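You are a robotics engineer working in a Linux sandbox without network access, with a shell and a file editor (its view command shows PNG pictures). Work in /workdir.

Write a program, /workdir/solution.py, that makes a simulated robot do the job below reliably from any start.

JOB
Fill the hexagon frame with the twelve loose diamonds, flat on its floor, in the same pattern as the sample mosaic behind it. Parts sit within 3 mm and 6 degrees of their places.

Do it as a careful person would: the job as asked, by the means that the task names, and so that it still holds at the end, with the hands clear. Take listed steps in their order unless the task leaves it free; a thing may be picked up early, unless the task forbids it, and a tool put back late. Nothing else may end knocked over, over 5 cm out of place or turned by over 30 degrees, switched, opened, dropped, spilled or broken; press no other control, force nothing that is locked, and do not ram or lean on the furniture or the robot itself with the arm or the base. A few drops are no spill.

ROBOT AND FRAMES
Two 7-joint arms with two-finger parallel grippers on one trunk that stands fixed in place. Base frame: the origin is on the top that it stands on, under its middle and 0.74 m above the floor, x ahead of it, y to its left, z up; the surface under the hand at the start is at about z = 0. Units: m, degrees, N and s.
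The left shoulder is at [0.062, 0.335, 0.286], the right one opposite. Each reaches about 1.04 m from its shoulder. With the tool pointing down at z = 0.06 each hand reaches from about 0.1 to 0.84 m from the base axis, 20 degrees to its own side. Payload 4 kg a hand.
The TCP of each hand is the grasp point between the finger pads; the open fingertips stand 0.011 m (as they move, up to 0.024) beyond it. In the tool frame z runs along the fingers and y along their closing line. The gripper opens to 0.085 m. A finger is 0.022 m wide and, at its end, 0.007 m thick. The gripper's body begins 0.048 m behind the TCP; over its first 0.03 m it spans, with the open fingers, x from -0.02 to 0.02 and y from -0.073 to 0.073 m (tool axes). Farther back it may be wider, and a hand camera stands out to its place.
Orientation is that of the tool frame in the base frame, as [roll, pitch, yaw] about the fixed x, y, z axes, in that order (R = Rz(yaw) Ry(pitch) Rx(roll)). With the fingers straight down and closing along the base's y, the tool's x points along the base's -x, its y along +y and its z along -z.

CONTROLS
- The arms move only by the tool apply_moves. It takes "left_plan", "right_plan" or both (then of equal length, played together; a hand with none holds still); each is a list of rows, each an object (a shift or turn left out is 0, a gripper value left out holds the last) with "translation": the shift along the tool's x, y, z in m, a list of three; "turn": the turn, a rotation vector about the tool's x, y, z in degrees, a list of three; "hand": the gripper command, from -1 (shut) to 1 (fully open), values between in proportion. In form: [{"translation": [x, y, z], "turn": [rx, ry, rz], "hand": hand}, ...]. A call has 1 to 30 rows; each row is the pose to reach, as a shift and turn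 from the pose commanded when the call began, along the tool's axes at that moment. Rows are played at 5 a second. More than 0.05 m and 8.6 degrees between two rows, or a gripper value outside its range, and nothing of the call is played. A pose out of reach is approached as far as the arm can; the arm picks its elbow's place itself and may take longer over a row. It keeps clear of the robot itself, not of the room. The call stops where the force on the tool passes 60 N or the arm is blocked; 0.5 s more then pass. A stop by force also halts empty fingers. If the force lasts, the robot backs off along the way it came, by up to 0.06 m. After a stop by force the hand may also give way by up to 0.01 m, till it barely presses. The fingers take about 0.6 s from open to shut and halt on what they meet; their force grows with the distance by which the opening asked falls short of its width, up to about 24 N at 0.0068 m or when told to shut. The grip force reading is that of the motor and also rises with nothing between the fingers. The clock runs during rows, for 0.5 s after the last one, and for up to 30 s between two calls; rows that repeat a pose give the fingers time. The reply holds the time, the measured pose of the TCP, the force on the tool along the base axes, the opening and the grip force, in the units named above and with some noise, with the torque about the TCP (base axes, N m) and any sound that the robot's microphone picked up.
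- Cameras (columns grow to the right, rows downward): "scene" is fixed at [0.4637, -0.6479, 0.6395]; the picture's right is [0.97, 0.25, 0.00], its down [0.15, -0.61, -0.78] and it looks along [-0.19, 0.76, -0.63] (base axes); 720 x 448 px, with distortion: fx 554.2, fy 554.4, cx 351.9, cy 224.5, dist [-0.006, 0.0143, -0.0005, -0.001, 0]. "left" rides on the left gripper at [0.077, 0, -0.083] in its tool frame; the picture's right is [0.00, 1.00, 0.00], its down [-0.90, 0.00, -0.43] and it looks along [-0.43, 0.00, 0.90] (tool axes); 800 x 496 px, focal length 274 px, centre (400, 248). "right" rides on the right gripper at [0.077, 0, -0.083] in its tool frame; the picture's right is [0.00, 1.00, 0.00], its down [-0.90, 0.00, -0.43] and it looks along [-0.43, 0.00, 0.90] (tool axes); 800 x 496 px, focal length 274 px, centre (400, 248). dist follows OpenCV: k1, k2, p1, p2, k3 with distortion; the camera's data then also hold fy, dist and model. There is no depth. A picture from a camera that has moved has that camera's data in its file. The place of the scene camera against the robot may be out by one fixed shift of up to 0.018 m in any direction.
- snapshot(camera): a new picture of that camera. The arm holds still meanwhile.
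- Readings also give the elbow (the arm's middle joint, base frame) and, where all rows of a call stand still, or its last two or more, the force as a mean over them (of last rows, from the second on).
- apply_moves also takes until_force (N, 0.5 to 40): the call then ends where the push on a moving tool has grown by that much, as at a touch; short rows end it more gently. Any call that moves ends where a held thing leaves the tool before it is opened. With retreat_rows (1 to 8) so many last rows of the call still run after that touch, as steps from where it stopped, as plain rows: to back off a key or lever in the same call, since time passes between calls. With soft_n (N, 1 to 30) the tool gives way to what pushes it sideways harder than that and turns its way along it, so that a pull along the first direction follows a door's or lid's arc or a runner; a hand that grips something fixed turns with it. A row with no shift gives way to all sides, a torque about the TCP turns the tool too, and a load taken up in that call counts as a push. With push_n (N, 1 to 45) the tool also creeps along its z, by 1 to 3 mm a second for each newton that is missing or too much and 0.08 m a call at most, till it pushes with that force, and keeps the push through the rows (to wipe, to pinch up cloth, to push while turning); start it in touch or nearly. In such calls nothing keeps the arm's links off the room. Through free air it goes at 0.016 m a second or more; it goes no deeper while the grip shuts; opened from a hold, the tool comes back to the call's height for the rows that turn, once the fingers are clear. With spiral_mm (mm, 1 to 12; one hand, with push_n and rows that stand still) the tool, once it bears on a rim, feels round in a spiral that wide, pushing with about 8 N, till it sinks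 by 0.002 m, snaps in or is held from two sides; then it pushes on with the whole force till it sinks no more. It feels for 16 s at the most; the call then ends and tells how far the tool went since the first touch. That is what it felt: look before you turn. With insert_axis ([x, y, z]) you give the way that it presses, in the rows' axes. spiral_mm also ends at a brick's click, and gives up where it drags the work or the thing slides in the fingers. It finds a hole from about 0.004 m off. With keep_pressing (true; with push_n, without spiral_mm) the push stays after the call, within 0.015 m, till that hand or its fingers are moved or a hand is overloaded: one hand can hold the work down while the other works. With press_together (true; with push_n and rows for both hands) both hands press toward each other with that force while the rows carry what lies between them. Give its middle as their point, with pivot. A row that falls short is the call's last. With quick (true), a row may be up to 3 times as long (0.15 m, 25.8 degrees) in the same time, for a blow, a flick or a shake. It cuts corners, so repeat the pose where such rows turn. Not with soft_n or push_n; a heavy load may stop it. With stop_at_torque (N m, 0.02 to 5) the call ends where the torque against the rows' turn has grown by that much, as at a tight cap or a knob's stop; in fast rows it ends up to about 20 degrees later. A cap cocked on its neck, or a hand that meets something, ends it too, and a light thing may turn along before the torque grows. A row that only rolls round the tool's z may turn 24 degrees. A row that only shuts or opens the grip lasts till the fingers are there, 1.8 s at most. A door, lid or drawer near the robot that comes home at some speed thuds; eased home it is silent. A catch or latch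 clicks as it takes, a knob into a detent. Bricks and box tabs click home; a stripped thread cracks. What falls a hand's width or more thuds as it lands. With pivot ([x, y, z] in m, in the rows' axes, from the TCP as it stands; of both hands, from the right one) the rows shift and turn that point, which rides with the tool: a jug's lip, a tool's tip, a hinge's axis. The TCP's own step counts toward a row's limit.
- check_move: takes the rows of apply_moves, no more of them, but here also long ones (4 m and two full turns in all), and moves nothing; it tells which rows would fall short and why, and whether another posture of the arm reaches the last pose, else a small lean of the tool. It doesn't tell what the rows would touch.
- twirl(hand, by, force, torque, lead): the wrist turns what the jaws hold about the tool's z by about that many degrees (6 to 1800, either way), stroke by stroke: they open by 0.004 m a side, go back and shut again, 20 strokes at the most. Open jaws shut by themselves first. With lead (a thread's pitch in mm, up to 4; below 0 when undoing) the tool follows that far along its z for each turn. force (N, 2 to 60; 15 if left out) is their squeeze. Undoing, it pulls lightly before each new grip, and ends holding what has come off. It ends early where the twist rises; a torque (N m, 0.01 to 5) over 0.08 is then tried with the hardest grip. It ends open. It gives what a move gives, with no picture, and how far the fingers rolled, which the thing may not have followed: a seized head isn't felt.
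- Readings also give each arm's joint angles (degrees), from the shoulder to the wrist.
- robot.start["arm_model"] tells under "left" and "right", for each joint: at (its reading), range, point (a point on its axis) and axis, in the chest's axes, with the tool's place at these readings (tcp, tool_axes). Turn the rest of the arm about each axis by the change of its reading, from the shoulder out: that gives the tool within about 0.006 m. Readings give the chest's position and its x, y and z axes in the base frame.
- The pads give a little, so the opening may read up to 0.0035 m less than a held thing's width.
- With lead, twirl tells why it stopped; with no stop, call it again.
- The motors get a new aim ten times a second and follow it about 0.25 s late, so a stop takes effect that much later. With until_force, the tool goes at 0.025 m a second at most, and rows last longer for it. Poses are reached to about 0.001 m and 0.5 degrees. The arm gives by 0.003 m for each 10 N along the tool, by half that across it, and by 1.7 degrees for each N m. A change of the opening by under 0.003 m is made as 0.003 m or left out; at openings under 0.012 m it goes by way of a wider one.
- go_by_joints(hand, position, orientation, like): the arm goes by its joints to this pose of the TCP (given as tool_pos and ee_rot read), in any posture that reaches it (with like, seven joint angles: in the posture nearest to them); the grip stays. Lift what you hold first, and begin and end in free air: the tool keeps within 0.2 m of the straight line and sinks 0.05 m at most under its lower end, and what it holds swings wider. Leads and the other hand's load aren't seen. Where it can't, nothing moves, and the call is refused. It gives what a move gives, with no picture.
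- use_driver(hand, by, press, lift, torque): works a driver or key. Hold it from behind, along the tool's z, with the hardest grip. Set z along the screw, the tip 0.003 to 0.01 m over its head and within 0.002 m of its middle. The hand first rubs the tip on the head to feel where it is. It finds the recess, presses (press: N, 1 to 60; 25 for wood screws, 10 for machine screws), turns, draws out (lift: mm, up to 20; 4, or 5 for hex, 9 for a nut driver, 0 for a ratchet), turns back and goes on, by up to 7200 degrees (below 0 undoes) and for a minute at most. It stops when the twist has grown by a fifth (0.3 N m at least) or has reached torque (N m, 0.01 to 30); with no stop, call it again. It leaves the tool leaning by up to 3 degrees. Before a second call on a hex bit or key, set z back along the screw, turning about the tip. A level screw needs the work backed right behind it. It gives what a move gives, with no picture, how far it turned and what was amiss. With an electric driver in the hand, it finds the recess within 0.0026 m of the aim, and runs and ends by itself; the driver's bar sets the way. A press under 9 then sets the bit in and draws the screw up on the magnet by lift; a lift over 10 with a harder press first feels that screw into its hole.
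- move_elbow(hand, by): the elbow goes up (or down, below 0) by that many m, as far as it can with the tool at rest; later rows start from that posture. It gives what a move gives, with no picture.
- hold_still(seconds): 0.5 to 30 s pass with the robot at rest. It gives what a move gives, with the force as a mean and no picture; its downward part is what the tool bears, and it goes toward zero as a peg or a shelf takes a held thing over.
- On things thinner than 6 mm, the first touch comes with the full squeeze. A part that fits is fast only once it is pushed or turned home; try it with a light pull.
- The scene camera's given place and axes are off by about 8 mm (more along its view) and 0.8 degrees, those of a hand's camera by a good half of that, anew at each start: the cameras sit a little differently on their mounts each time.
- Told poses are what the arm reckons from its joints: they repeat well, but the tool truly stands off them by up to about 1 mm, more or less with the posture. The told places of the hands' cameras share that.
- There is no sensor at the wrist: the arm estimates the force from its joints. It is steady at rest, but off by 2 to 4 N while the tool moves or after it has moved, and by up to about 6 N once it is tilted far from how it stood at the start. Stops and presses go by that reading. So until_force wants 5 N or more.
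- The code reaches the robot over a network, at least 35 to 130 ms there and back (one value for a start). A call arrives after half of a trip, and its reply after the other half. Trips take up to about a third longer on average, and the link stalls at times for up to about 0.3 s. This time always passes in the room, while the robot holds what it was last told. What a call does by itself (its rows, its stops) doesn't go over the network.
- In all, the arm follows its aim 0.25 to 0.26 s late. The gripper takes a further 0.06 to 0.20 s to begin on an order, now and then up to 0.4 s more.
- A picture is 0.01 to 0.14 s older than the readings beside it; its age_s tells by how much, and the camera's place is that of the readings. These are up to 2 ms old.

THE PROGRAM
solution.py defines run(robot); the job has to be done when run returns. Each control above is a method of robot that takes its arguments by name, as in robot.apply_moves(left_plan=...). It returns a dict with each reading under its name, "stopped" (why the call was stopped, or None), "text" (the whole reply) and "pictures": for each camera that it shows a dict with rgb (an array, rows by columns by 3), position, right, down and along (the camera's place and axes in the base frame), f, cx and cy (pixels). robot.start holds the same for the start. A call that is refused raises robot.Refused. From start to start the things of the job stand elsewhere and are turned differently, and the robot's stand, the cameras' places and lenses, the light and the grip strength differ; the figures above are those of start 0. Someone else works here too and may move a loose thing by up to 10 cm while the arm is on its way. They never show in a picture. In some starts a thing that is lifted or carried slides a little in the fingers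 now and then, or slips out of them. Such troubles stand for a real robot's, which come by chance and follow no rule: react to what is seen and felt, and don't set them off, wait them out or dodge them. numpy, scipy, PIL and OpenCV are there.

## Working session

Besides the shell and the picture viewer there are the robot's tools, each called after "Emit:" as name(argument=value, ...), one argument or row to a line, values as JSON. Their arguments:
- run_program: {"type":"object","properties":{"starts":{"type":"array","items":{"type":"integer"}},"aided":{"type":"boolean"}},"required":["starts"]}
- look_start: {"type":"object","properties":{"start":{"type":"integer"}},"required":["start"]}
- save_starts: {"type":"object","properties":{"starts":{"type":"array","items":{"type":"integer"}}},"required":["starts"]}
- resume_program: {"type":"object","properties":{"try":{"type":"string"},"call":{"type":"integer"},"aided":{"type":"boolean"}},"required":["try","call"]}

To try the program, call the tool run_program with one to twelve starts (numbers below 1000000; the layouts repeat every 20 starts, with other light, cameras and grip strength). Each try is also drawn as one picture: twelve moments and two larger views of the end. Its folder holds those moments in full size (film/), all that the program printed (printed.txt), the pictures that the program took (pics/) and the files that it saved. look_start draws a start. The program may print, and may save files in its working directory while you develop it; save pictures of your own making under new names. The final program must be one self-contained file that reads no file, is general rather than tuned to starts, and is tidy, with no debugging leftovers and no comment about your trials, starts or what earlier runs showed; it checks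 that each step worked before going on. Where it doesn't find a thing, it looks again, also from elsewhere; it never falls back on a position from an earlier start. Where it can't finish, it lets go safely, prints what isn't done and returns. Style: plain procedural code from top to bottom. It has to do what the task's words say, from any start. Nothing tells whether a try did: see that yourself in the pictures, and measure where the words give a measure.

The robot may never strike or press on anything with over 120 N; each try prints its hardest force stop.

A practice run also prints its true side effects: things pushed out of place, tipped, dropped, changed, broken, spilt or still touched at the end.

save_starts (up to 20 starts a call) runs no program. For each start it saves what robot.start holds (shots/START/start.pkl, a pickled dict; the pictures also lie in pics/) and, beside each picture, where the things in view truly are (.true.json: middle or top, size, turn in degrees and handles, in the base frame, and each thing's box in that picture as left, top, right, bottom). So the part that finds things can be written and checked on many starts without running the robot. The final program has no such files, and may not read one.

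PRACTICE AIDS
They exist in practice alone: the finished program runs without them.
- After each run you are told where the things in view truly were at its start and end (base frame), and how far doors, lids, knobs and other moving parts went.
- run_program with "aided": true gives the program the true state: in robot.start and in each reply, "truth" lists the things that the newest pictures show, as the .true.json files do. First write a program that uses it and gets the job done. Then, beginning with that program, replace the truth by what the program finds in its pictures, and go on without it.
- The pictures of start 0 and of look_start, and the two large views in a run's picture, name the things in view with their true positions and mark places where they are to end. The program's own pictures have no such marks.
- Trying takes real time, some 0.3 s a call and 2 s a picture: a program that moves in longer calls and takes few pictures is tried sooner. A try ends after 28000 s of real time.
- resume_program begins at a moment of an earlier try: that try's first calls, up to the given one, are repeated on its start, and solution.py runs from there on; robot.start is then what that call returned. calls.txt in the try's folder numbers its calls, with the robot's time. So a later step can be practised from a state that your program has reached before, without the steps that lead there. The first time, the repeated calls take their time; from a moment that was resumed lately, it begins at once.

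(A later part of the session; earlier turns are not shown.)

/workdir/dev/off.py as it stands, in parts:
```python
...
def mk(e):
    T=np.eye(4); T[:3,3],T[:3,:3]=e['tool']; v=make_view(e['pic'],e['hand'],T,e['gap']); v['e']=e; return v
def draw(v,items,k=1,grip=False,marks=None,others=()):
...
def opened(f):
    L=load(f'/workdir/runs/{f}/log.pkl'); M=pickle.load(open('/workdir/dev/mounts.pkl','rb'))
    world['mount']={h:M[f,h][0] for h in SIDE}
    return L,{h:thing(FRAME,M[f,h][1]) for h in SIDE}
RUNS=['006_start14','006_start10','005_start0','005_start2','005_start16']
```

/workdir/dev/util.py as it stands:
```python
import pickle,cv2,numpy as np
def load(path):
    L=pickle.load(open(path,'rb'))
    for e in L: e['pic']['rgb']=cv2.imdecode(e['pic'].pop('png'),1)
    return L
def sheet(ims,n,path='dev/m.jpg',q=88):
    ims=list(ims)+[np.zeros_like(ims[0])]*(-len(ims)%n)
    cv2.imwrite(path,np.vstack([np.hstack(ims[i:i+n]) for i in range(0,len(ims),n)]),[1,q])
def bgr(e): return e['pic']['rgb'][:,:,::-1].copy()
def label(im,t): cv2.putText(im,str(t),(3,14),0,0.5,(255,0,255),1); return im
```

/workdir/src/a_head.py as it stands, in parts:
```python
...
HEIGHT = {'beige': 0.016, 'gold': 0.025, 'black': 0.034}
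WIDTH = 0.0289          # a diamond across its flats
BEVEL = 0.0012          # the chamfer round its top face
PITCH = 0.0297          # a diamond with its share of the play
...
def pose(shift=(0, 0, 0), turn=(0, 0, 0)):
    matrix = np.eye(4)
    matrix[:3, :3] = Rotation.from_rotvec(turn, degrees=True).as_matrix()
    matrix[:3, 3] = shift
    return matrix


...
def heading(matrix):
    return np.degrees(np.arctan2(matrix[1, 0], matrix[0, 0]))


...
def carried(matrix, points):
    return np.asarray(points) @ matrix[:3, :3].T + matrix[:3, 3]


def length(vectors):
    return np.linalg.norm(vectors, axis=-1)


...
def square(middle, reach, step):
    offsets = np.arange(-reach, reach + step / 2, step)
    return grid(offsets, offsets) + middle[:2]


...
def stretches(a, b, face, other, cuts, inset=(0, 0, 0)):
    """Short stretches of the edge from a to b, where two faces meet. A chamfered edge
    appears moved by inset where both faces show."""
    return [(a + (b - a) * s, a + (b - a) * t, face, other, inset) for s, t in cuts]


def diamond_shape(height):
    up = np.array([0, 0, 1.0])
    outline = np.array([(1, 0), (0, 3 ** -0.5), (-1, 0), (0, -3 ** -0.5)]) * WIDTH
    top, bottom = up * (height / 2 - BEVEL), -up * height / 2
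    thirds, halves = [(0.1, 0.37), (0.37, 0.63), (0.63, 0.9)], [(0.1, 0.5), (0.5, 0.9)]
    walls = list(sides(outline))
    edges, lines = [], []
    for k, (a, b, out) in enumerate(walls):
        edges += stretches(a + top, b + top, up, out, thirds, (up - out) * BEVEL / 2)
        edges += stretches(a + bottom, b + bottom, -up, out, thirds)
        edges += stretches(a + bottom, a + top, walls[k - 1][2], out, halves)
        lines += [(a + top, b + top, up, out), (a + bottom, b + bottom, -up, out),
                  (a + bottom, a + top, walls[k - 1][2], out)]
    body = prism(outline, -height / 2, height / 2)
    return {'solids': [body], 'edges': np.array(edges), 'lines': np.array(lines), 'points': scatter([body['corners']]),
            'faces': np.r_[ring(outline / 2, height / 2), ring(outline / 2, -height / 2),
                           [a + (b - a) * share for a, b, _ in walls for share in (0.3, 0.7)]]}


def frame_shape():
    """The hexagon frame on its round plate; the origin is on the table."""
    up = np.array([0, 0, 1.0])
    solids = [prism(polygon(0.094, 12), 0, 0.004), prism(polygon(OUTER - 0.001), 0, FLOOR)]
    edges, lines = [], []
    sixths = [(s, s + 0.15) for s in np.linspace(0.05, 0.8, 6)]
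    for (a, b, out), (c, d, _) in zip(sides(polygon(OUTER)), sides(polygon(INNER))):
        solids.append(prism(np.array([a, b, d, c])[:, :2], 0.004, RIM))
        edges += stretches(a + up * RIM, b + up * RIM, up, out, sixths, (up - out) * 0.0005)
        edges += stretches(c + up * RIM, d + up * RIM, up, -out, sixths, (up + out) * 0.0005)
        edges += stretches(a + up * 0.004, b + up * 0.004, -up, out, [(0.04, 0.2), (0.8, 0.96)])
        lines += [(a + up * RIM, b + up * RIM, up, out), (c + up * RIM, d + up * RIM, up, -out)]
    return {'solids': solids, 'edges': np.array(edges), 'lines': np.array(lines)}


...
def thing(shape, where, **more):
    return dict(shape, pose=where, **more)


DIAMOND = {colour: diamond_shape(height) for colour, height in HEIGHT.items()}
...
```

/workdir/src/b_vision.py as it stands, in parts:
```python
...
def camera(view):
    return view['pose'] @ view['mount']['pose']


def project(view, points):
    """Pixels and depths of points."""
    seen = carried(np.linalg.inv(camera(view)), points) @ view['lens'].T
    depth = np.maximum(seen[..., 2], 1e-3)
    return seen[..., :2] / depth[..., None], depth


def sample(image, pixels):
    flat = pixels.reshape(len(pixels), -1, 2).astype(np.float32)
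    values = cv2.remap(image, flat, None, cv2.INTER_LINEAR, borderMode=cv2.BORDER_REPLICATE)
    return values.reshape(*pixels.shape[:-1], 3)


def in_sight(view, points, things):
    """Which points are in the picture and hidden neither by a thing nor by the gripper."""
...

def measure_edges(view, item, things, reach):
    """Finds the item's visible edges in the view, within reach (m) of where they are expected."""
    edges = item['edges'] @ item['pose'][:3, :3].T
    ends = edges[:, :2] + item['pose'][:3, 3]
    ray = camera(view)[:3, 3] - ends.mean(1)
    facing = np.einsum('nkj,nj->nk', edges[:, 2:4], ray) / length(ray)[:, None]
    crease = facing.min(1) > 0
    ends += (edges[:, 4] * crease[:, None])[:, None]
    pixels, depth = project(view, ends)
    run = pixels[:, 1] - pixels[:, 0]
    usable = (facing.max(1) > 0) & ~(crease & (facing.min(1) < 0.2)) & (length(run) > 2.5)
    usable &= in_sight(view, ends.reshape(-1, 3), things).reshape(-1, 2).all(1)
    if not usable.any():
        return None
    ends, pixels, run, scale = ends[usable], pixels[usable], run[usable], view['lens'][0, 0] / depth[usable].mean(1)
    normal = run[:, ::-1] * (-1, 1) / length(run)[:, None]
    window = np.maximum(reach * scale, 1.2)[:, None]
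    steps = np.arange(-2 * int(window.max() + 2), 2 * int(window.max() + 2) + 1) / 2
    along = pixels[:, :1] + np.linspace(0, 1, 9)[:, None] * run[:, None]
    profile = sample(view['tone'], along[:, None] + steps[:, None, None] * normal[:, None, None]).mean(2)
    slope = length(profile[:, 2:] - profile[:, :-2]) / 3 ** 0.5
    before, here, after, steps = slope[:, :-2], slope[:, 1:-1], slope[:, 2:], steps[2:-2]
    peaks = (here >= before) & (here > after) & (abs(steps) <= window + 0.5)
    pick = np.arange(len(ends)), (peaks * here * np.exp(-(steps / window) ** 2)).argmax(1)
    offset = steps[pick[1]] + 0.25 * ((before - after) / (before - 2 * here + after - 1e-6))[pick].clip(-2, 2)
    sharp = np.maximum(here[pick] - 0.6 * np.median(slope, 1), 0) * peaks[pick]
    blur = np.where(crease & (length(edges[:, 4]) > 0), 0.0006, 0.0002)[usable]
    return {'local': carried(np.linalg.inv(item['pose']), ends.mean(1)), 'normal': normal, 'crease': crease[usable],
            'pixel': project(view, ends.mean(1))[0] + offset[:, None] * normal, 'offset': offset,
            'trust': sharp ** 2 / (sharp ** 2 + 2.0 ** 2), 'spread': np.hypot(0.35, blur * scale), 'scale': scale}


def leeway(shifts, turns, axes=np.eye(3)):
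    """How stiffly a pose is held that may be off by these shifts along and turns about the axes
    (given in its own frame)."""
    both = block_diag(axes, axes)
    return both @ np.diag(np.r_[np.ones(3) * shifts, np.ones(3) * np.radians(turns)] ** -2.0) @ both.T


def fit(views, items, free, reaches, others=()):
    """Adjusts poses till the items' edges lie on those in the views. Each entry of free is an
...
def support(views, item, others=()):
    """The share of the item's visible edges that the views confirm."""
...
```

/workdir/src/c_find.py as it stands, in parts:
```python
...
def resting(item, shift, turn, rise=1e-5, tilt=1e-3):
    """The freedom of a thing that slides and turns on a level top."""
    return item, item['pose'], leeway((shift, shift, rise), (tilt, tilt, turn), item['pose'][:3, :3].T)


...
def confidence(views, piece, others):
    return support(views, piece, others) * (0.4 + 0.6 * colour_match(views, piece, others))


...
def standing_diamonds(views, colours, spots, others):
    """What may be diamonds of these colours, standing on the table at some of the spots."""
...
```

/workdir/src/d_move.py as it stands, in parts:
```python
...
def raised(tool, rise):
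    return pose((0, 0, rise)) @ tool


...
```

View /workdir/dev/m.jpg

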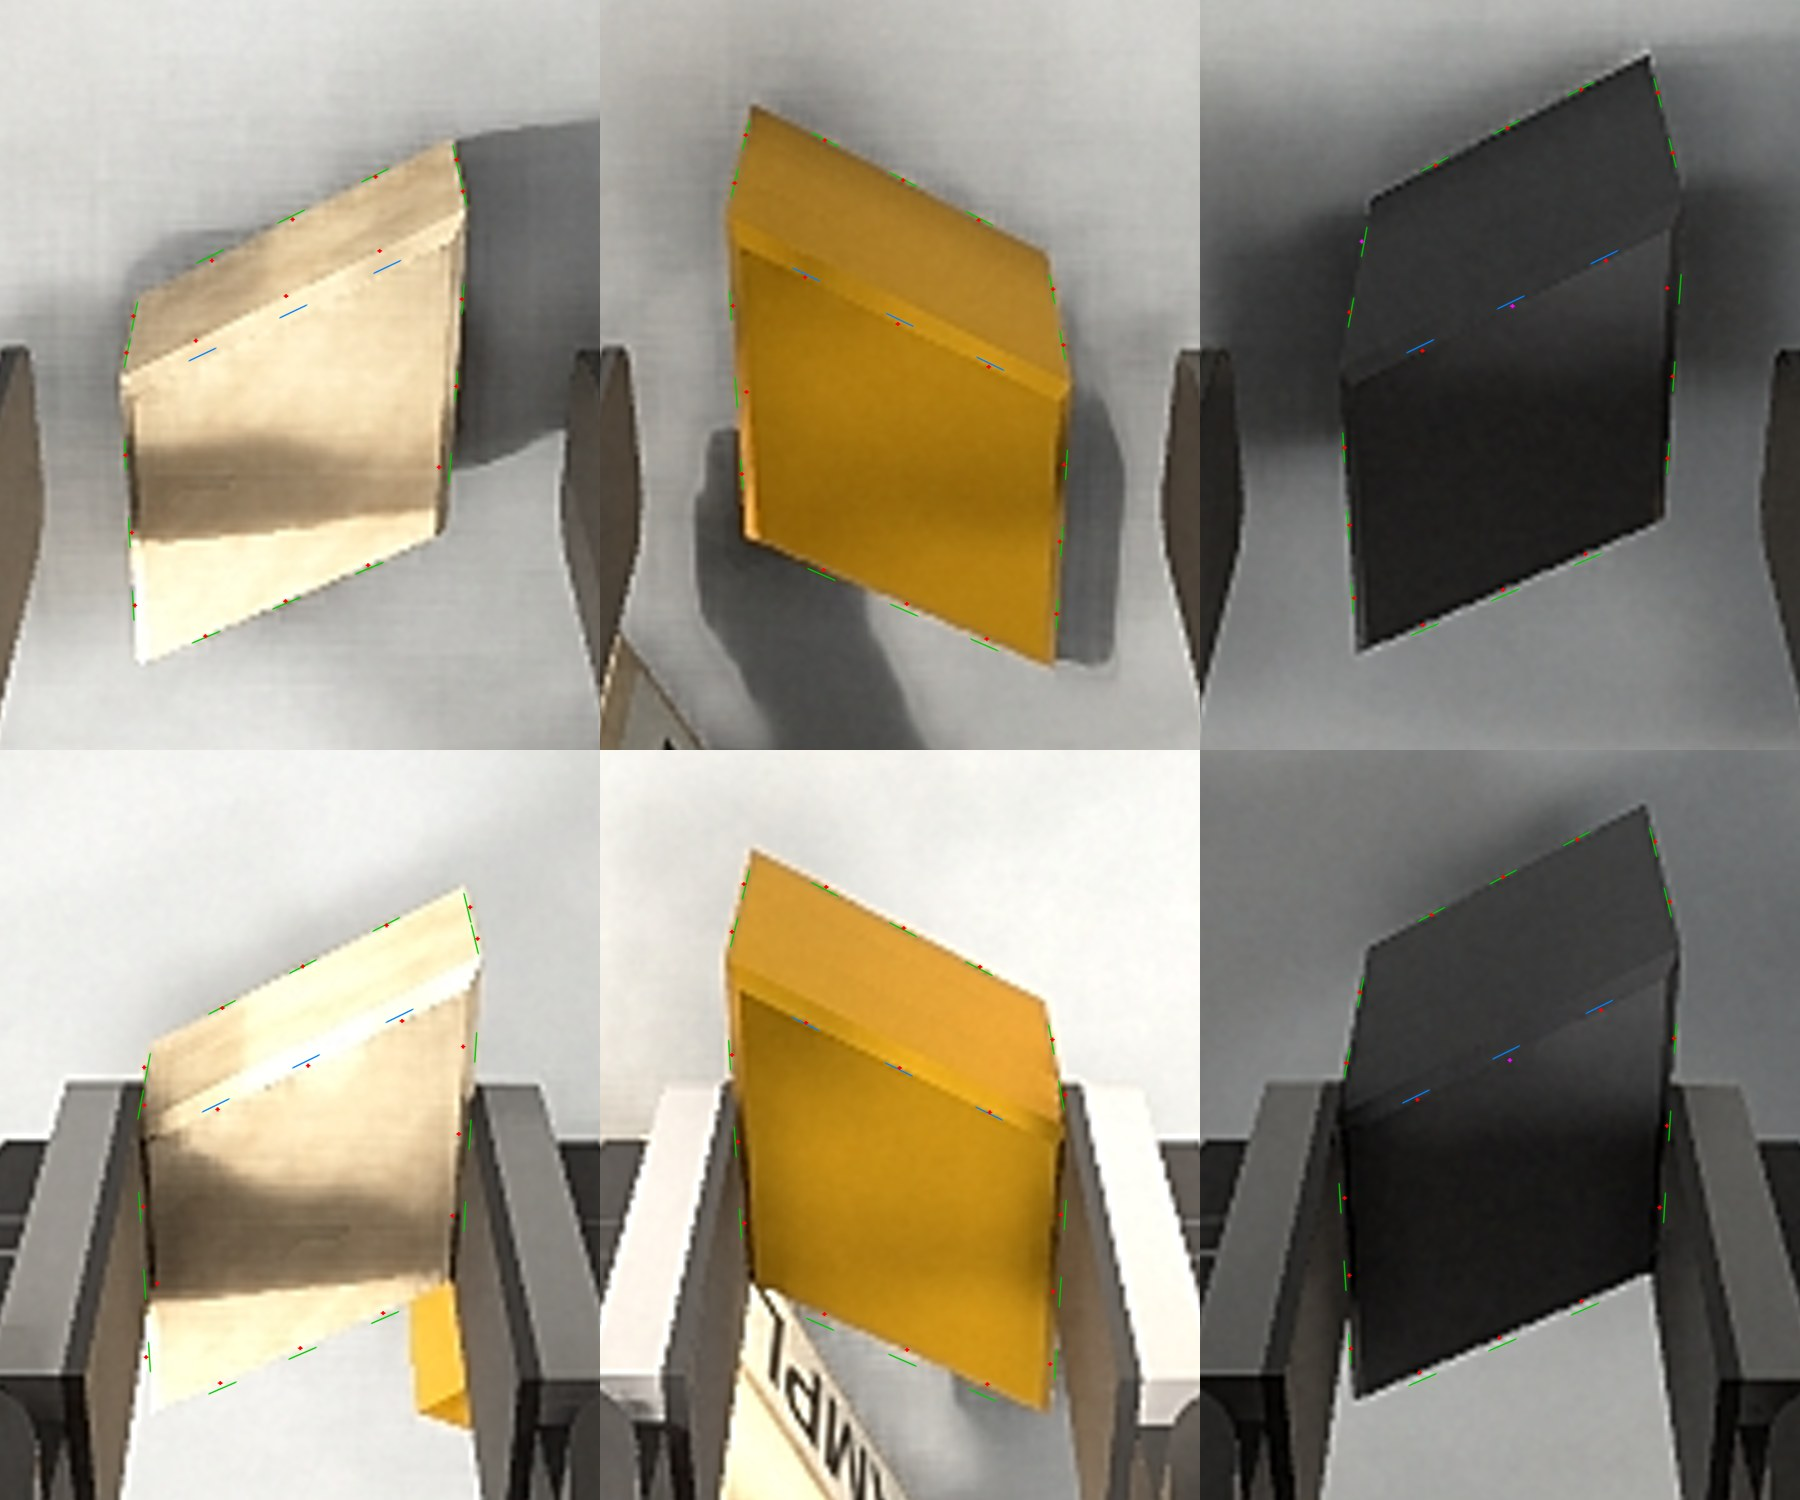

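```bash
cd /workdir; python3 - <<'E'
s=open('src/b_vision.py').read()
a=s.index('def measure_edges'); b=s.index('def leeway')
s=s[:a]+'''def measure_edges(view, item, things, reach):
    """Finds the item's visible edges in the view, within reach (m) of where they are expected.
    A chamfered edge is sought as the pair of lines that bound its chamfer."""
    edges = item['edges'] @ item['pose'][:3, :3].T
    ends, inset = edges[:, :2] + item['pose'][:3, 3], edges[:, 4]
    ray = camera(view)[:3, 3] - ends.mean(1)
    face, wall = np.einsum('nkj,nj->kn', edges[:, 2:4], ray) / length(ray)
    chamfer = face * length(np.cross(inset, edges[:, 2])) + wall * length(np.cross(inset, edges[:, 3])) > 0
    pixels, depth = project(view, ends)
    run = pixels[:, 1] - pixels[:, 0]
    crease = (face > 0) & (wall > 0)
    usable = (np.maximum(face, wall) > 0) & ~(crease & (np.minimum(face, wall) < 0.2)) & (length(run) > 2.5)
    usable &= in_sight(view, ends.reshape(-1, 3), things).reshape(-1, 2).all(1)
    if not usable.any():
        return None
    weights = np.c_[chamfer | (wall > 0), (chamfer | (face > 0)) * np.where(chamfer & ~crease, 0.5, 1)][usable]
    ends, run, scale = ends[usable], run[usable], view['lens'][0, 0] / depth[usable].mean(1)
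    normal = run[:, ::-1] * (-1, 1) / length(run)[:, None]
    window = np.maximum(reach * scale, 1.2)[:, None]
    steps = np.arange(-2 * int(window.max() + 2), 2 * int(window.max() + 2) + 1) / 2
    slopes = []
    for line in (ends, ends + inset[usable, None]):
        along = project(view, line[:, :1] + np.linspace(0, 1, 9)[:, None] * (line[:, 1:] - line[:, :1]))[0]
        profile = sample(view['tone'], along[:, None] + steps[:, None, None] * normal[:, None, None]).mean(2)
        slopes.append(length(profile[:, 2:] - profile[:, :-2]) / 3 ** 0.5)
    slope = (np.einsum('nk,kns->ns', weights, np.sqrt(np.array(slopes) + 0.5)) / weights.sum(1)[:, None]) ** 2 - 0.5
    before, here, after, steps = slope[:, :-2], slope[:, 1:-1], slope[:, 2:], steps[2:-2]
    peaks = (here >= before) & (here > after) & (abs(steps) <= window + 0.5)
    pick = np.arange(len(ends)), (peaks * here * np.exp(-(steps / window) ** 2)).argmax(1)
    offset = steps[pick[1]] + 0.25 * ((before - after) / (before - 2 * here + after - 1e-6))[pick].clip(-2, 2)
    sharp = np.maximum(here[pick] - 0.6 * np.median(slope, 1), 0) * peaks[pick]
    return {'local': carried(np.linalg.inv(item['pose']), ends.mean(1)), 'normal': normal, 'crease': crease[usable],
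            'pixel': project(view, ends.mean(1))[0] + offset[:, None] * normal, 'offset': offset, 'scale': scale,
            'trust': sharp ** 2 / (sharp ** 2 + 2.0 ** 2), 'spread': np.hypot(0.35, np.where(chamfer, 0.0003, 0.00015)[usable] * scale)}


'''+s[b:]
open('src/b_vision.py','w').write(s)
s=open('src/a_head.py').read()
s=s.replace('''    """Short stretches of the edge from a to b, where two faces meet. A chamfered edge
    appears moved by inset where both faces show."""''','''    """Short stretches of the edge from a to b, where two faces meet. If it is chamfered,
    inset leads across the chamfer to the first face."""''')
s=s.replace("BEVEL = 0.0012          # the chamfer round its top face","BEVEL = 0.0012, 0.002   # width and height of the chamfer round its top face")
s=s.replace("height / 2 - BEVEL)","height / 2 - BEVEL[1])").replace("(up - out) * BEVEL / 2","up * BEVEL[1] - out * BEVEL[0]")
s=s.replace("(up - out) * 0.0005","(up - out) * 0.001").replace("(up + out) * 0.0005","(up + out) * 0.001")
open('src/a_head.py','w').write(s)
E
cat > dev/t.py <<'E'
exec(open('dev/off.py').read())
S=[]
for f in RUNS[:2]:
    L,F=opened(f)
    for i,e in enumerate(L):
        if e['tag']!='over' or i+5>=len(L) or L[i+4]['tag']!='hover': continue
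        h=e['hand']; V={x['tag']:mk(x) for x in L[i:i+2]}; c='beige gold black'.split()[int(round((V['open']['told'][2,3]-0.0328)/0.009))]
        tr=standing_diamonds([V['over']],[c],square(V['open']['told'][:3,3],0.008,0.004),[F[h]]); d=max(tr,key=lambda d:d['share'])
        fit([V['open']],[d],[resting(d,.002,3)],(.002,.0015,.001),[F[h]]); S.append((V['open'],c,d['pose']))
def cost(W,cw,ch,dH,show=False):
    global WIDTH,BEVEL
    WIDTH=W*1e-3; BEVEL=(cw*1e-3,ch*1e-3); tot=[]; sh={c:diamond_shape(H+dH*1e-3) for c,H in HEIGHT.items()}
    for v,c,T in S:
        d=thing(sh[c],raised(T,dH*5e-4)); fit([v],[d],[resting(d,.002,3,0.0005)],(.001,.0006))
        m=measure_edges(v,d,[d],.0006); tot.append((m['trust']*np.exp(-(m['offset']/.5)**2)).mean())
        if show: print(round((d['pose']-T)[2,3]*1e3-dH/2,1),end=' ')
    return np.mean(tot)
x=[28.9,1.2,2,0]
for it in range(2):
  for k,vals in enumerate([np.arange(28.2,29.3,.15),np.arange(.6,2,.2),np.arange(.8,3.1,.25),np.arange(-1.2,.7,.3)]):
    r=[cost(*x[:k],v,*x[k+1:]) for v in vals]; x[k]=vals[np.argmax(r)]
    if it: print(vals,np.array(r)*100)
print(x); cost(*x,show=True)
E
time python3 dev/t.py
```

```text
[28.2  28.35 28.5  28.65 28.8  28.95 29.1  29.25] [51.05 54.03 58.12 63.98 70.1  75.52 79.4  81.26]
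[0.6 0.8 1.  1.2 1.4 1.6 1.8] [81.26 77.48 72.54 70.09 71.44 71.63 70.76]
[0.8  1.05 1.3  1.55 1.8  2.05 2.3  2.55 2.8  3.05] [46.14 48.52 51.11 53.3  64.51 71.72 74.96 79.62 81.26 81.17]
[-1.2 -0.9 -0.6 -0.3  0.   0.3  0.6] [62.74 65.74 72.2  79.63 81.26 74.91 66.62]
[np.float64(29.24999999999999), np.float64(0.6), np.float64(2.8), np.float64(2.220446049250313e-16)]
-0.0 0.0 0.1 0.1 -0.0 -0.0 -0.0 0.0 -0.0 -0.0 -0.0 -0.0 0.1 0.1 0.0 -0.0 0.0 0.1 -0.1 -0.1 
real	0m12.107s
user	0m11.208s
sys	0m0.503s
```

```bash
cd /workdir; python3 - <<'E'
s=open('dev/t.py').read()
s=s[:s.index('x=[28.9')]+'''
from scipy.optimize import minimize
for x0 in ([29.3,0.7,2.9,0],[29.4,1.4,2.9,0]):
    r=minimize(lambda x:-cost(*x),x0,method='Nelder-Mead',options=dict(maxfev=70,initial_simplex=np.r_[[x0],x0+np.diag([.2,.25,.3,.2])])); print(r.x,r.fun)
x=r.x
for W in (29.2,29.4,29.6):
    print(W,np.array([cost(W,cw,3,0) for cw in np.arange(.4,1.9,.15)])*100)
'''
open('dev/t.py','w').write(s)
E
time python3 dev/t.py
```

```text
[29.31  0.44  3.04  0.19] -0.8224243826325782
[29.29  1.56  2.77 -0.02] -0.7237400650003113
29.2 [79.45 80.86 79.63 77.03 72.25 70.89 70.55 70.77 70.6  70.01]
29.4 [79.13 80.76 79.54 76.96 73.2  70.33 69.95 70.25 70.18 70.17]
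29.6 [76.03 77.08 76.15 73.88 70.44 68.25 67.24 67.5  67.6  67.52]
real	0m18.824s
user	0m18.213s
sys	0m0.509s
```

```bash
cd /workdir; python3 - <<'E'
s=open('dev/t.py').read()
s=s[:s.index('from scipy.optimize')]+'''
ims=[]
for cw,ch in ((.6,3),(1.3,2.8)):
  for j in (1,5,8):
    v,c,T=S[j]; WIDTH=.0293; BEVEL=(cw*1e-3,ch*1e-3); d=thing(diamond_shape(HEIGHT[c]),T); fit([v],[d],[resting(d,.002,3,0.0005)],(.001,.0006))
    k=7; im=draw(v,[],k); im=(255*(im/255)**(.6 if c=='black' else 1)).astype('uint8')
    for a,b,n1,n2,ins in d['edges']:
        if n1[2]<-.5 and n2@carried(np.linalg.inv(d['pose']),camera(v)[:3,3])<0: continue
        for o,col in ((0,(255,0,0)),(ins,(0,0,255))):
            p=project(v,carried(d['pose'],(a+b)/2+o))[0]; cv2.circle(im,tuple(np.round((p*k+(k-1)/2)*16).astype(int)),28,col,-1,16,4)
    p=(project(v,T[:3,3])[0]*k).astype(int); ims.append(im[p[1]-440:p[1]+460,p[0]-290:p[0]+290])
sheet(ims,3)
'''
open('dev/t2.py','w').write(s)
E
python3 dev/t2.py
```

```text
(no output)
```

View /workdir/dev/m.jpg

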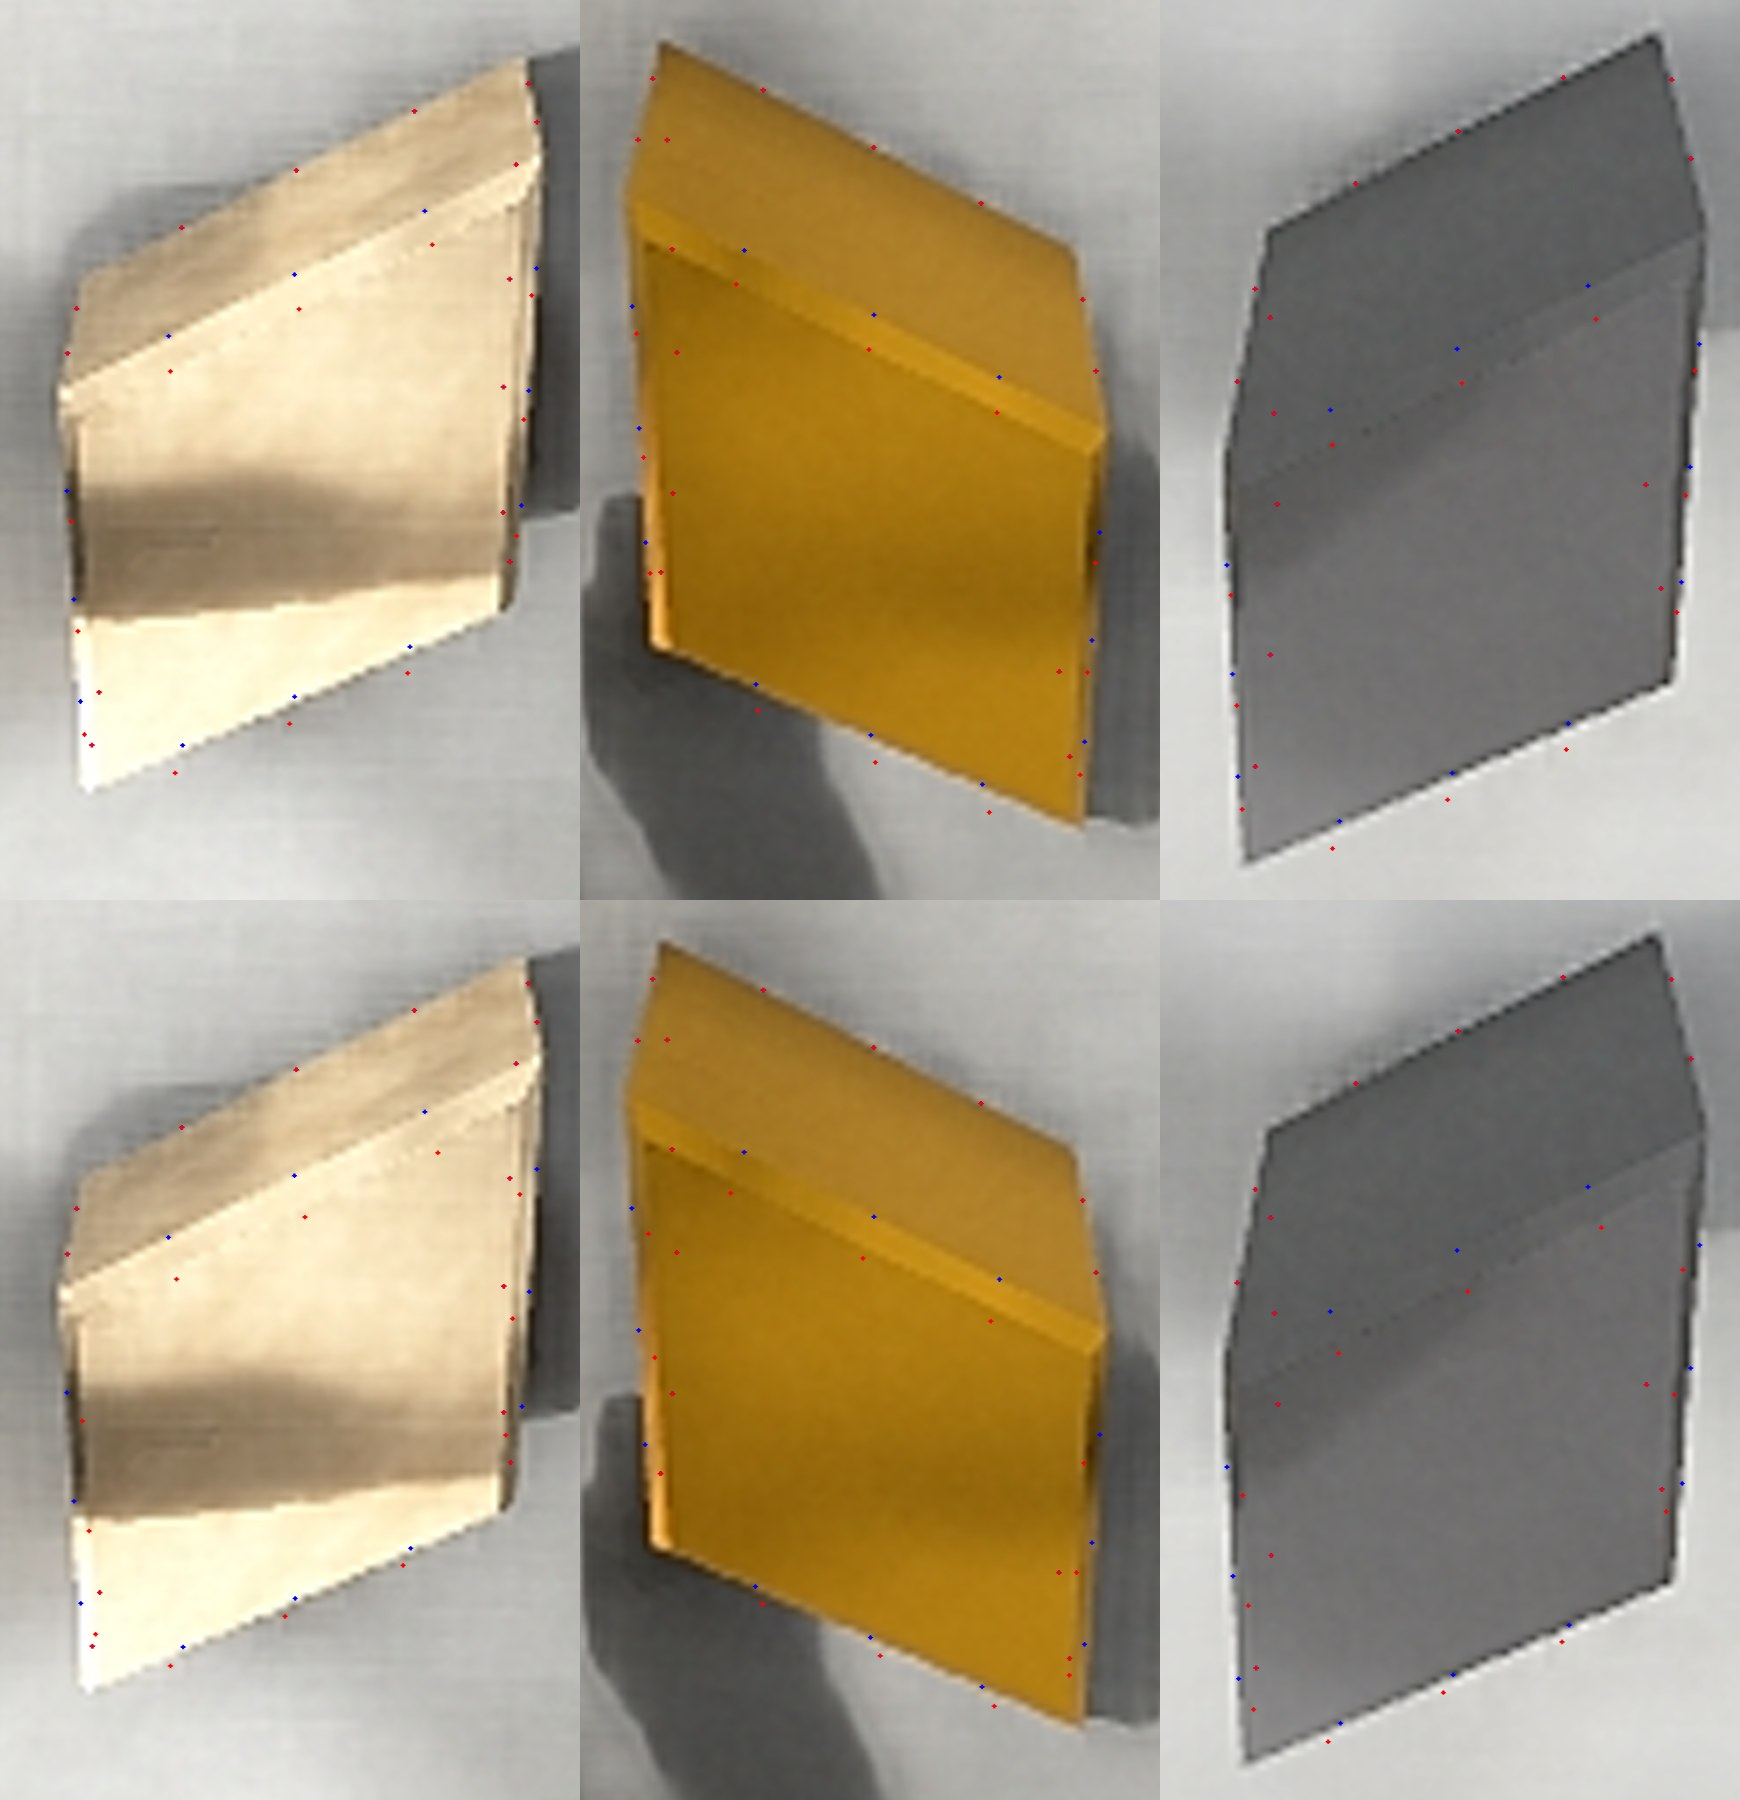

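```bash
cd /workdir; python3 - <<'E'
s=open('src/a_head.py').read()
s=s.replace("top, bottom = up * (height / 2 - BEVEL[1]), -up * height / 2","top, bottom = up * (height / 2 - BEVEL[1]), -up * (height / 2 - BEVEL[2])")
s=s.replace("edges += stretches(a + bottom, b + bottom, -up, out, thirds)","edges += stretches(a + bottom, b + bottom, -up, out, thirds, -(up + out) * BEVEL[2])")
s=s.replace("BEVEL = 0.0012, 0.002","BEVEL = 0.0012, 0.0012, 0.0012")
open('src/a_head.py','w').write(s)
s=open('dev/t.py').read()
s=s[:s.index('from scipy.optimize')].replace("def cost(W,cw,ch,dH,show","def cost(W,cw,ch,cb,dH=0,show").replace("BEVEL=(cw*1e-3,ch*1e-3)","BEVEL=(cw*1e-3,ch*1e-3,cb*1e-3)")+'''
for W in (29.0,29.2,29.4):
    print(W,np.array([cost(W,c,c,c) for c in np.arange(.8,2.3,.2)])*100, np.array([cost(W,c,c,0) for c in np.arange(1,2.3,.4)])*100)
print(np.array([cost(29.3,1.3,1.3,cb) for cb in np.arange(0,4.1,.5)])*100)
print(np.array([cost(29.3,1.3,1.3,0,dH) for dH in np.arange(-3,0.1,.5)])*100)
L,F=opened(RUNS[1]); print([(i,e['tag']) for i,e in enumerate(L)][88:])
sheet([cv2.resize((255*(bgr(L[i])/255)**.7).astype('uint8'),None,fx=1.2,fy=1.2) for i in (94,95)],2)
'''
open('dev/t.py','w').write(s)
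E
python3 dev/t.py
```

```text
29.0 [54.88 65.46 75.33 76.24 71.33 66.28 62.52 60.22] [55.83 59.96 60.96 63.08]
29.2 [51.86 59.79 71.08 76.1  73.52 66.15 60.39 58.99] [51.   58.92 62.88 64.5 ]
29.4 [47.82 51.8  61.67 69.55 70.47 63.88 57.38 55.49] [44.13 53.51 60.68 63.19]
[56.24 58.4  66.73 72.59 71.1  65.02 58.35 54.64 55.11]
[45.23 52.83 67.86 78.54 76.32 64.53 56.24]
[(88, 'hover'), (89, 'entry'), (90, 'down'), (91, 'inspect'), (92, 'over'), (93, 'open'), (94, 'shut'), (95, 'lifted'), (96, 'lost'), (97, 'over')]
```

View /workdir/dev/m.jpg

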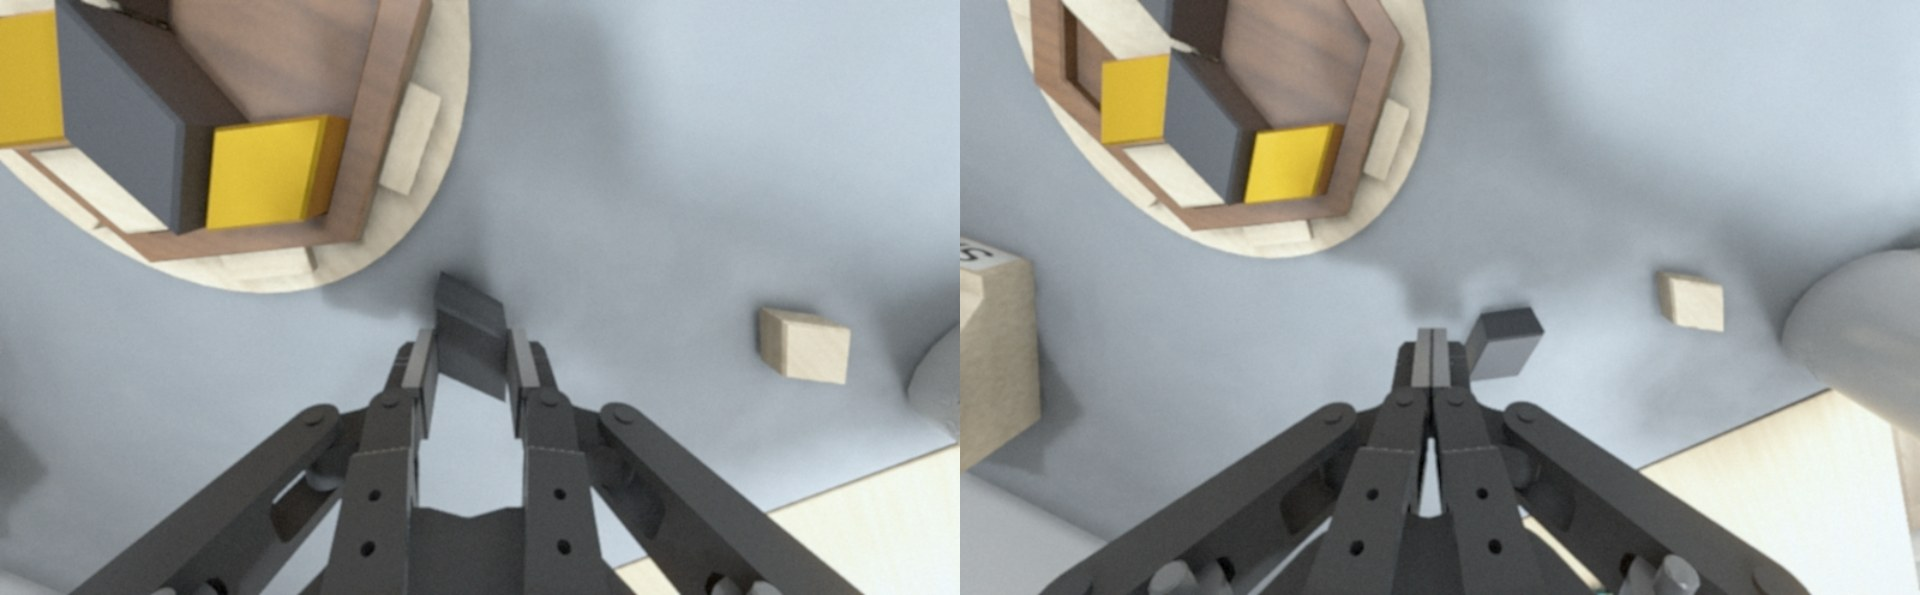

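```bash
cd /workdir; python3 - <<'E'
s=open('src/a_head.py').read()
s=s.replace("BEVEL = 0.0012, 0.0012, 0.0012   # width and height of the chamfer round its top face","BEVEL = 0.0013          # the chamfer round its top and its bottom")
s=s.replace("WIDTH = 0.0289 ","WIDTH = 0.0291 ")
s=s.replace("top, bottom = up * (height / 2 - BEVEL[1]), -up * (height / 2 - BEVEL[2])","top, bottom = up * (height / 2 - BEVEL), -up * (height / 2 - BEVEL)")
s=s.replace("-(up + out) * BEVEL[2])","(-up - out) * BEVEL)").replace("up * BEVEL[1] - out * BEVEL[0]","(up - out) * BEVEL")
open('src/a_head.py','w').write(s)
E
cat > dev/t.py <<'E'
exec(open('dev/off.py').read())
for f in RUNS[:2]:
    L,F=opened(f); placed=[]
    for i,e in enumerate(L):
        if e['tag']!='over' or i+5>=len(L) or L[i+4]['tag']!='hover': continue
        h=e['hand']; V={x['tag']:mk(x) for x in L[i:i+8]}; c='beige gold black'.split()[int(round((V['open']['told'][2,3]-0.0328)/0.009))]
        t0=time.time(); tr=standing_diamonds([V['over']],[c],square(V['open']['told'][:3,3],0.008,0.004),[F[h]]); d=max(tr,key=lambda d:d['share']); a=d['pose'].copy(); s1=d['share']
        fit([V['open']],[d],[resting(d,.002,3)],(.002,.0015,.001),[F[h]]); s2=confidence([V['open']],d,[F[h]])
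        g=lambda T,v:np.linalg.inv(v['pose'])@T
        G=g(d['pose'],V['open']); out=f"{f[-2:]} {h[0]} {c:5} {s1:.2f} {s2:.2f} over-open{(g(a,V['open'])-G)[:2,3]*1e3}"
        y=heading(G); y0=min([30,-30,150,-150],key=lambda q:abs(q-y)); G=pose((G[0,3],0,G[2,3]),(0,0,y0))@FLIP
        for tag in ['shut','lifted','hover','entry']:
            v=V[tag]; v['gripper']={'solids':[]}; p=thing(DIAMOND[c],v['pose']@G,colour=c)
            fit([v],[p],[(p,p['pose'],leeway((.003,.0005,.003),(.3,5,.5),G[:3,:3].T))],(.002,.001,.001))
            D=g(p['pose'],v); w=Rotation.from_matrix(D[:3,:3]@G[:3,:3].T).as_rotvec(degrees=True)
            out+=f" |{(D-G)[0,3]*1e3:5.1f}{(D-G)[1,3]*1e3:5.1f}{(D-G)[2,3]*1e3:5.1f}{w[1]:5.1f} {support([v],p):.2f}"
        print(out)
E
python3 dev/t.py
```

```text
14 r beige 0.69 0.86 over-open[-1.43  0.09] | -0.7 -0.0  1.1 -1.0 0.86 | -0.5 -0.0  1.0 -0.5 0.85 | -0.6  0.0  0.9 -0.7 0.72 | -0.3 -0.0  0.8 -0.5 0.86
14 r beige 0.88 0.90 over-open[-0.32 -0.19] | -0.3  0.1  0.9 -0.5 0.89 | -0.1  0.0  0.6 -0.2 0.84 | -0.2  0.1  0.8 -0.1 0.92 | -0.2  0.1  0.8 -0.3 0.91
14 l beige 0.75 0.86 over-open[-0.15  0.4 ] | -0.1 -0.0  0.4 -0.6 0.84 | -0.4 -0.1  0.8 -0.8 0.85 |  0.1 -0.1  0.2 -0.3 0.84 |  0.0 -0.1  0.3 -0.4 0.87
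14 l beige 0.90 0.92 over-open[-0.05 -0.01] | -0.4 -0.1  0.9 -1.0 0.88 | -0.5 -0.1  1.2 -0.9 0.84 | -0.4 -0.1  1.0 -1.0 0.85 | -0.3 -0.1  0.9 -0.9 0.86
14 l gold  0.71 0.89 over-open[-2.83 -0.08] | -0.8 -0.1  1.4 -0.3 0.90 | -0.6 -0.1  0.9 -0.3 0.90 | -0.4 -0.1  1.0 -0.1 0.90 | -0.2 -0.0  0.8  0.0 0.88
14 r gold  0.79 0.91 over-open[-0.11  0.05] | -0.4 -0.1  1.7 -0.3 0.91 | -0.3 -0.1  1.5 -0.3 0.92 |  0.1  0.1  0.9 -0.3 0.86 | -0.0  0.0  1.1 -0.3 0.88
14 r gold  0.73 0.91 over-open[-2.93  0.16] | -0.7 -0.1  1.3 -0.3 0.92 | -0.7 -0.0  1.2 -0.2 0.92 | -0.5 -0.0  1.1 -0.0 0.87 | -0.3  0.0  0.8 -0.2 0.89
14 r gold  0.49 0.62 over-open[-1.87  0.29] |  0.5 -0.0  1.3 -0.5 0.90 |  0.4 -0.0  1.3 -0.7 0.89 |  0.5 -0.0  1.2 -0.6 0.89 |  0.4 -0.0  1.3 -0.4 0.89
14 r black 0.92 0.89 over-open[0.14 0.09] | -0.3  0.0  0.8 -0.1 0.89 | -0.4  0.0  1.0 -0.2 0.89 | -0.3 -0.0  0.8 -0.1 0.90 | -0.2  0.0  0.7 -0.1 0.89
14 r black 0.88 0.83 over-open[-0.09  0.11] | -0.5  0.1  1.3 -0.1 0.85 | -0.5  0.0  1.3 -0.1 0.89 | -0.4  0.0  1.1 -0.0 0.89 | -0.5  0.0  1.1 -0.2 0.91
14 l black 0.53 0.86 over-open[-1.58 -0.17] | -0.2  0.1  0.4  0.3 0.84 | -0.1  0.0  0.4  0.2 0.89 |  0.0  0.1  0.2  0.3 0.90 |  0.1  0.0  0.2  0.3 0.90
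14 l black 0.84 0.91 over-open[-0.09 -0.1 ] | -0.4 -0.0  0.7 -0.2 0.90 | -0.5 -0.0  0.8 -0.3 0.89 | -0.5 -0.1  0.9 -0.1 0.89 | -0.3 -0.0  0.8  0.1 0.89
10 l beige 0.88 0.83 over-open[0.02 0.18] | -0.1  0.0  0.3 -1.7 0.82 | -0.5 -0.0  1.2 -0.9 0.71 | -0.3 -0.1  1.0 -0.5 0.76 |  0.4 -0.2  0.2 -0.1 0.74
10 l beige 0.77 0.76 over-open[-1.03  0.19] | -0.3  0.0  0.5 -0.9 0.76 | -0.5 -0.0  0.3 -1.5 0.76 |  0.2  0.3  0.2  0.3 0.78 |  0.2  0.2  0.1 -0.1 0.79
10 l beige 0.84 0.65 over-open[-0.67 -0.01] | -0.7 -0.1  1.4 -1.0 0.75 | -1.1  0.0  1.8 -0.7 0.70 | -0.3  0.0  1.0  0.2 0.67 |  0.3 -0.1  0.1  0.1 0.74
10 l gold  0.70 0.81 over-open[-3.03 -0.24] | -0.9  0.1  2.8 -1.0 0.84 | -1.0  0.1  3.0 -0.9 0.88 |  0.4  0.2  1.4  0.7 0.85 |  0.6  0.2  1.1  0.9 0.86
10 r gold  0.57 0.92 over-open[-3.04 -0.35] | -0.4  0.2  0.7 -0.3 0.92 | -0.4  0.1  0.5 -0.4 0.93 | -0.1  0.1  0.2 -0.2 0.91 | -0.1  0.1  0.3 -0.2 0.89
10 r gold  0.84 0.92 over-open[ 0.55 -0.65] | -0.5  0.1  0.5 -0.3 0.91 | -0.6  0.2  0.5 -0.4 0.92 | -0.3  0.1  0.2 -0.1 0.91 | -0.3  0.0  0.3 -0.1 0.91
10 l black 0.78 0.75 over-open[-0.48 -0.09] | -1.0  0.2  1.7 -0.1 0.77 | -1.6  0.1  2.6 -0.2 0.82 | -1.1  0.1  2.1  0.2 0.83 | -0.7  0.0  1.5  0.2 0.83
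10 l black 0.72 0.86 over-open[0.07 0.42] |  0.0 -0.1  2.1 -0.1 0.86 | -0.3 -0.1  2.5 -0.1 0.86 |  0.2 -0.0  2.1  0.6 0.80 |  0.6 -0.0  1.5  0.7 0.82
```

```bash
cd /workdir; sed -i 's/WIDTH = 0.0291 /WIDTH = 0.0289 /' src/a_head.py; cat > dev/t2.py <<'E'
exec(open('dev/off.py').read())
L,F=opened(RUNS[0]); ims=[]
for i in (55,71,79,103):
    e=L[i]; h=e['hand']; V={x['tag']:mk(x) for x in L[i:i+2]}; c='beige gold black'.split()[int(round((V['open']['told'][2,3]-0.0328)/0.009))]; v=V['over']
    tr=standing_diamonds([v],[c],square(V['open']['told'][:3,3],0.008,0.004),[F[h]]); d=max(tr,key=lambda d:d['share']); print([(t['share'],(t['pose']-V['open']['told'])[:2,3]*1e3) for t in tr])
    im=draw(v,[d],5,marks=.002); p=(project(v,d['pose'][:3,3])[0]*5).astype(int); ims.append(im[p[1]-300:p[1]+300,p[0]-220:p[0]+220])
sheet(ims,4)
E
python3 dev/t2.py
```

```text
[(np.float64(0.7006419667631859), array([0.34, 3.15]))]
[(np.float64(0.7663644162815955), array([2.59, 1.08]))]
[(np.float64(0.48912836319946346), array([ 3.63, -0.49]))]
[(np.float64(0.533806453767226), array([0.28, 1.69]))]
```

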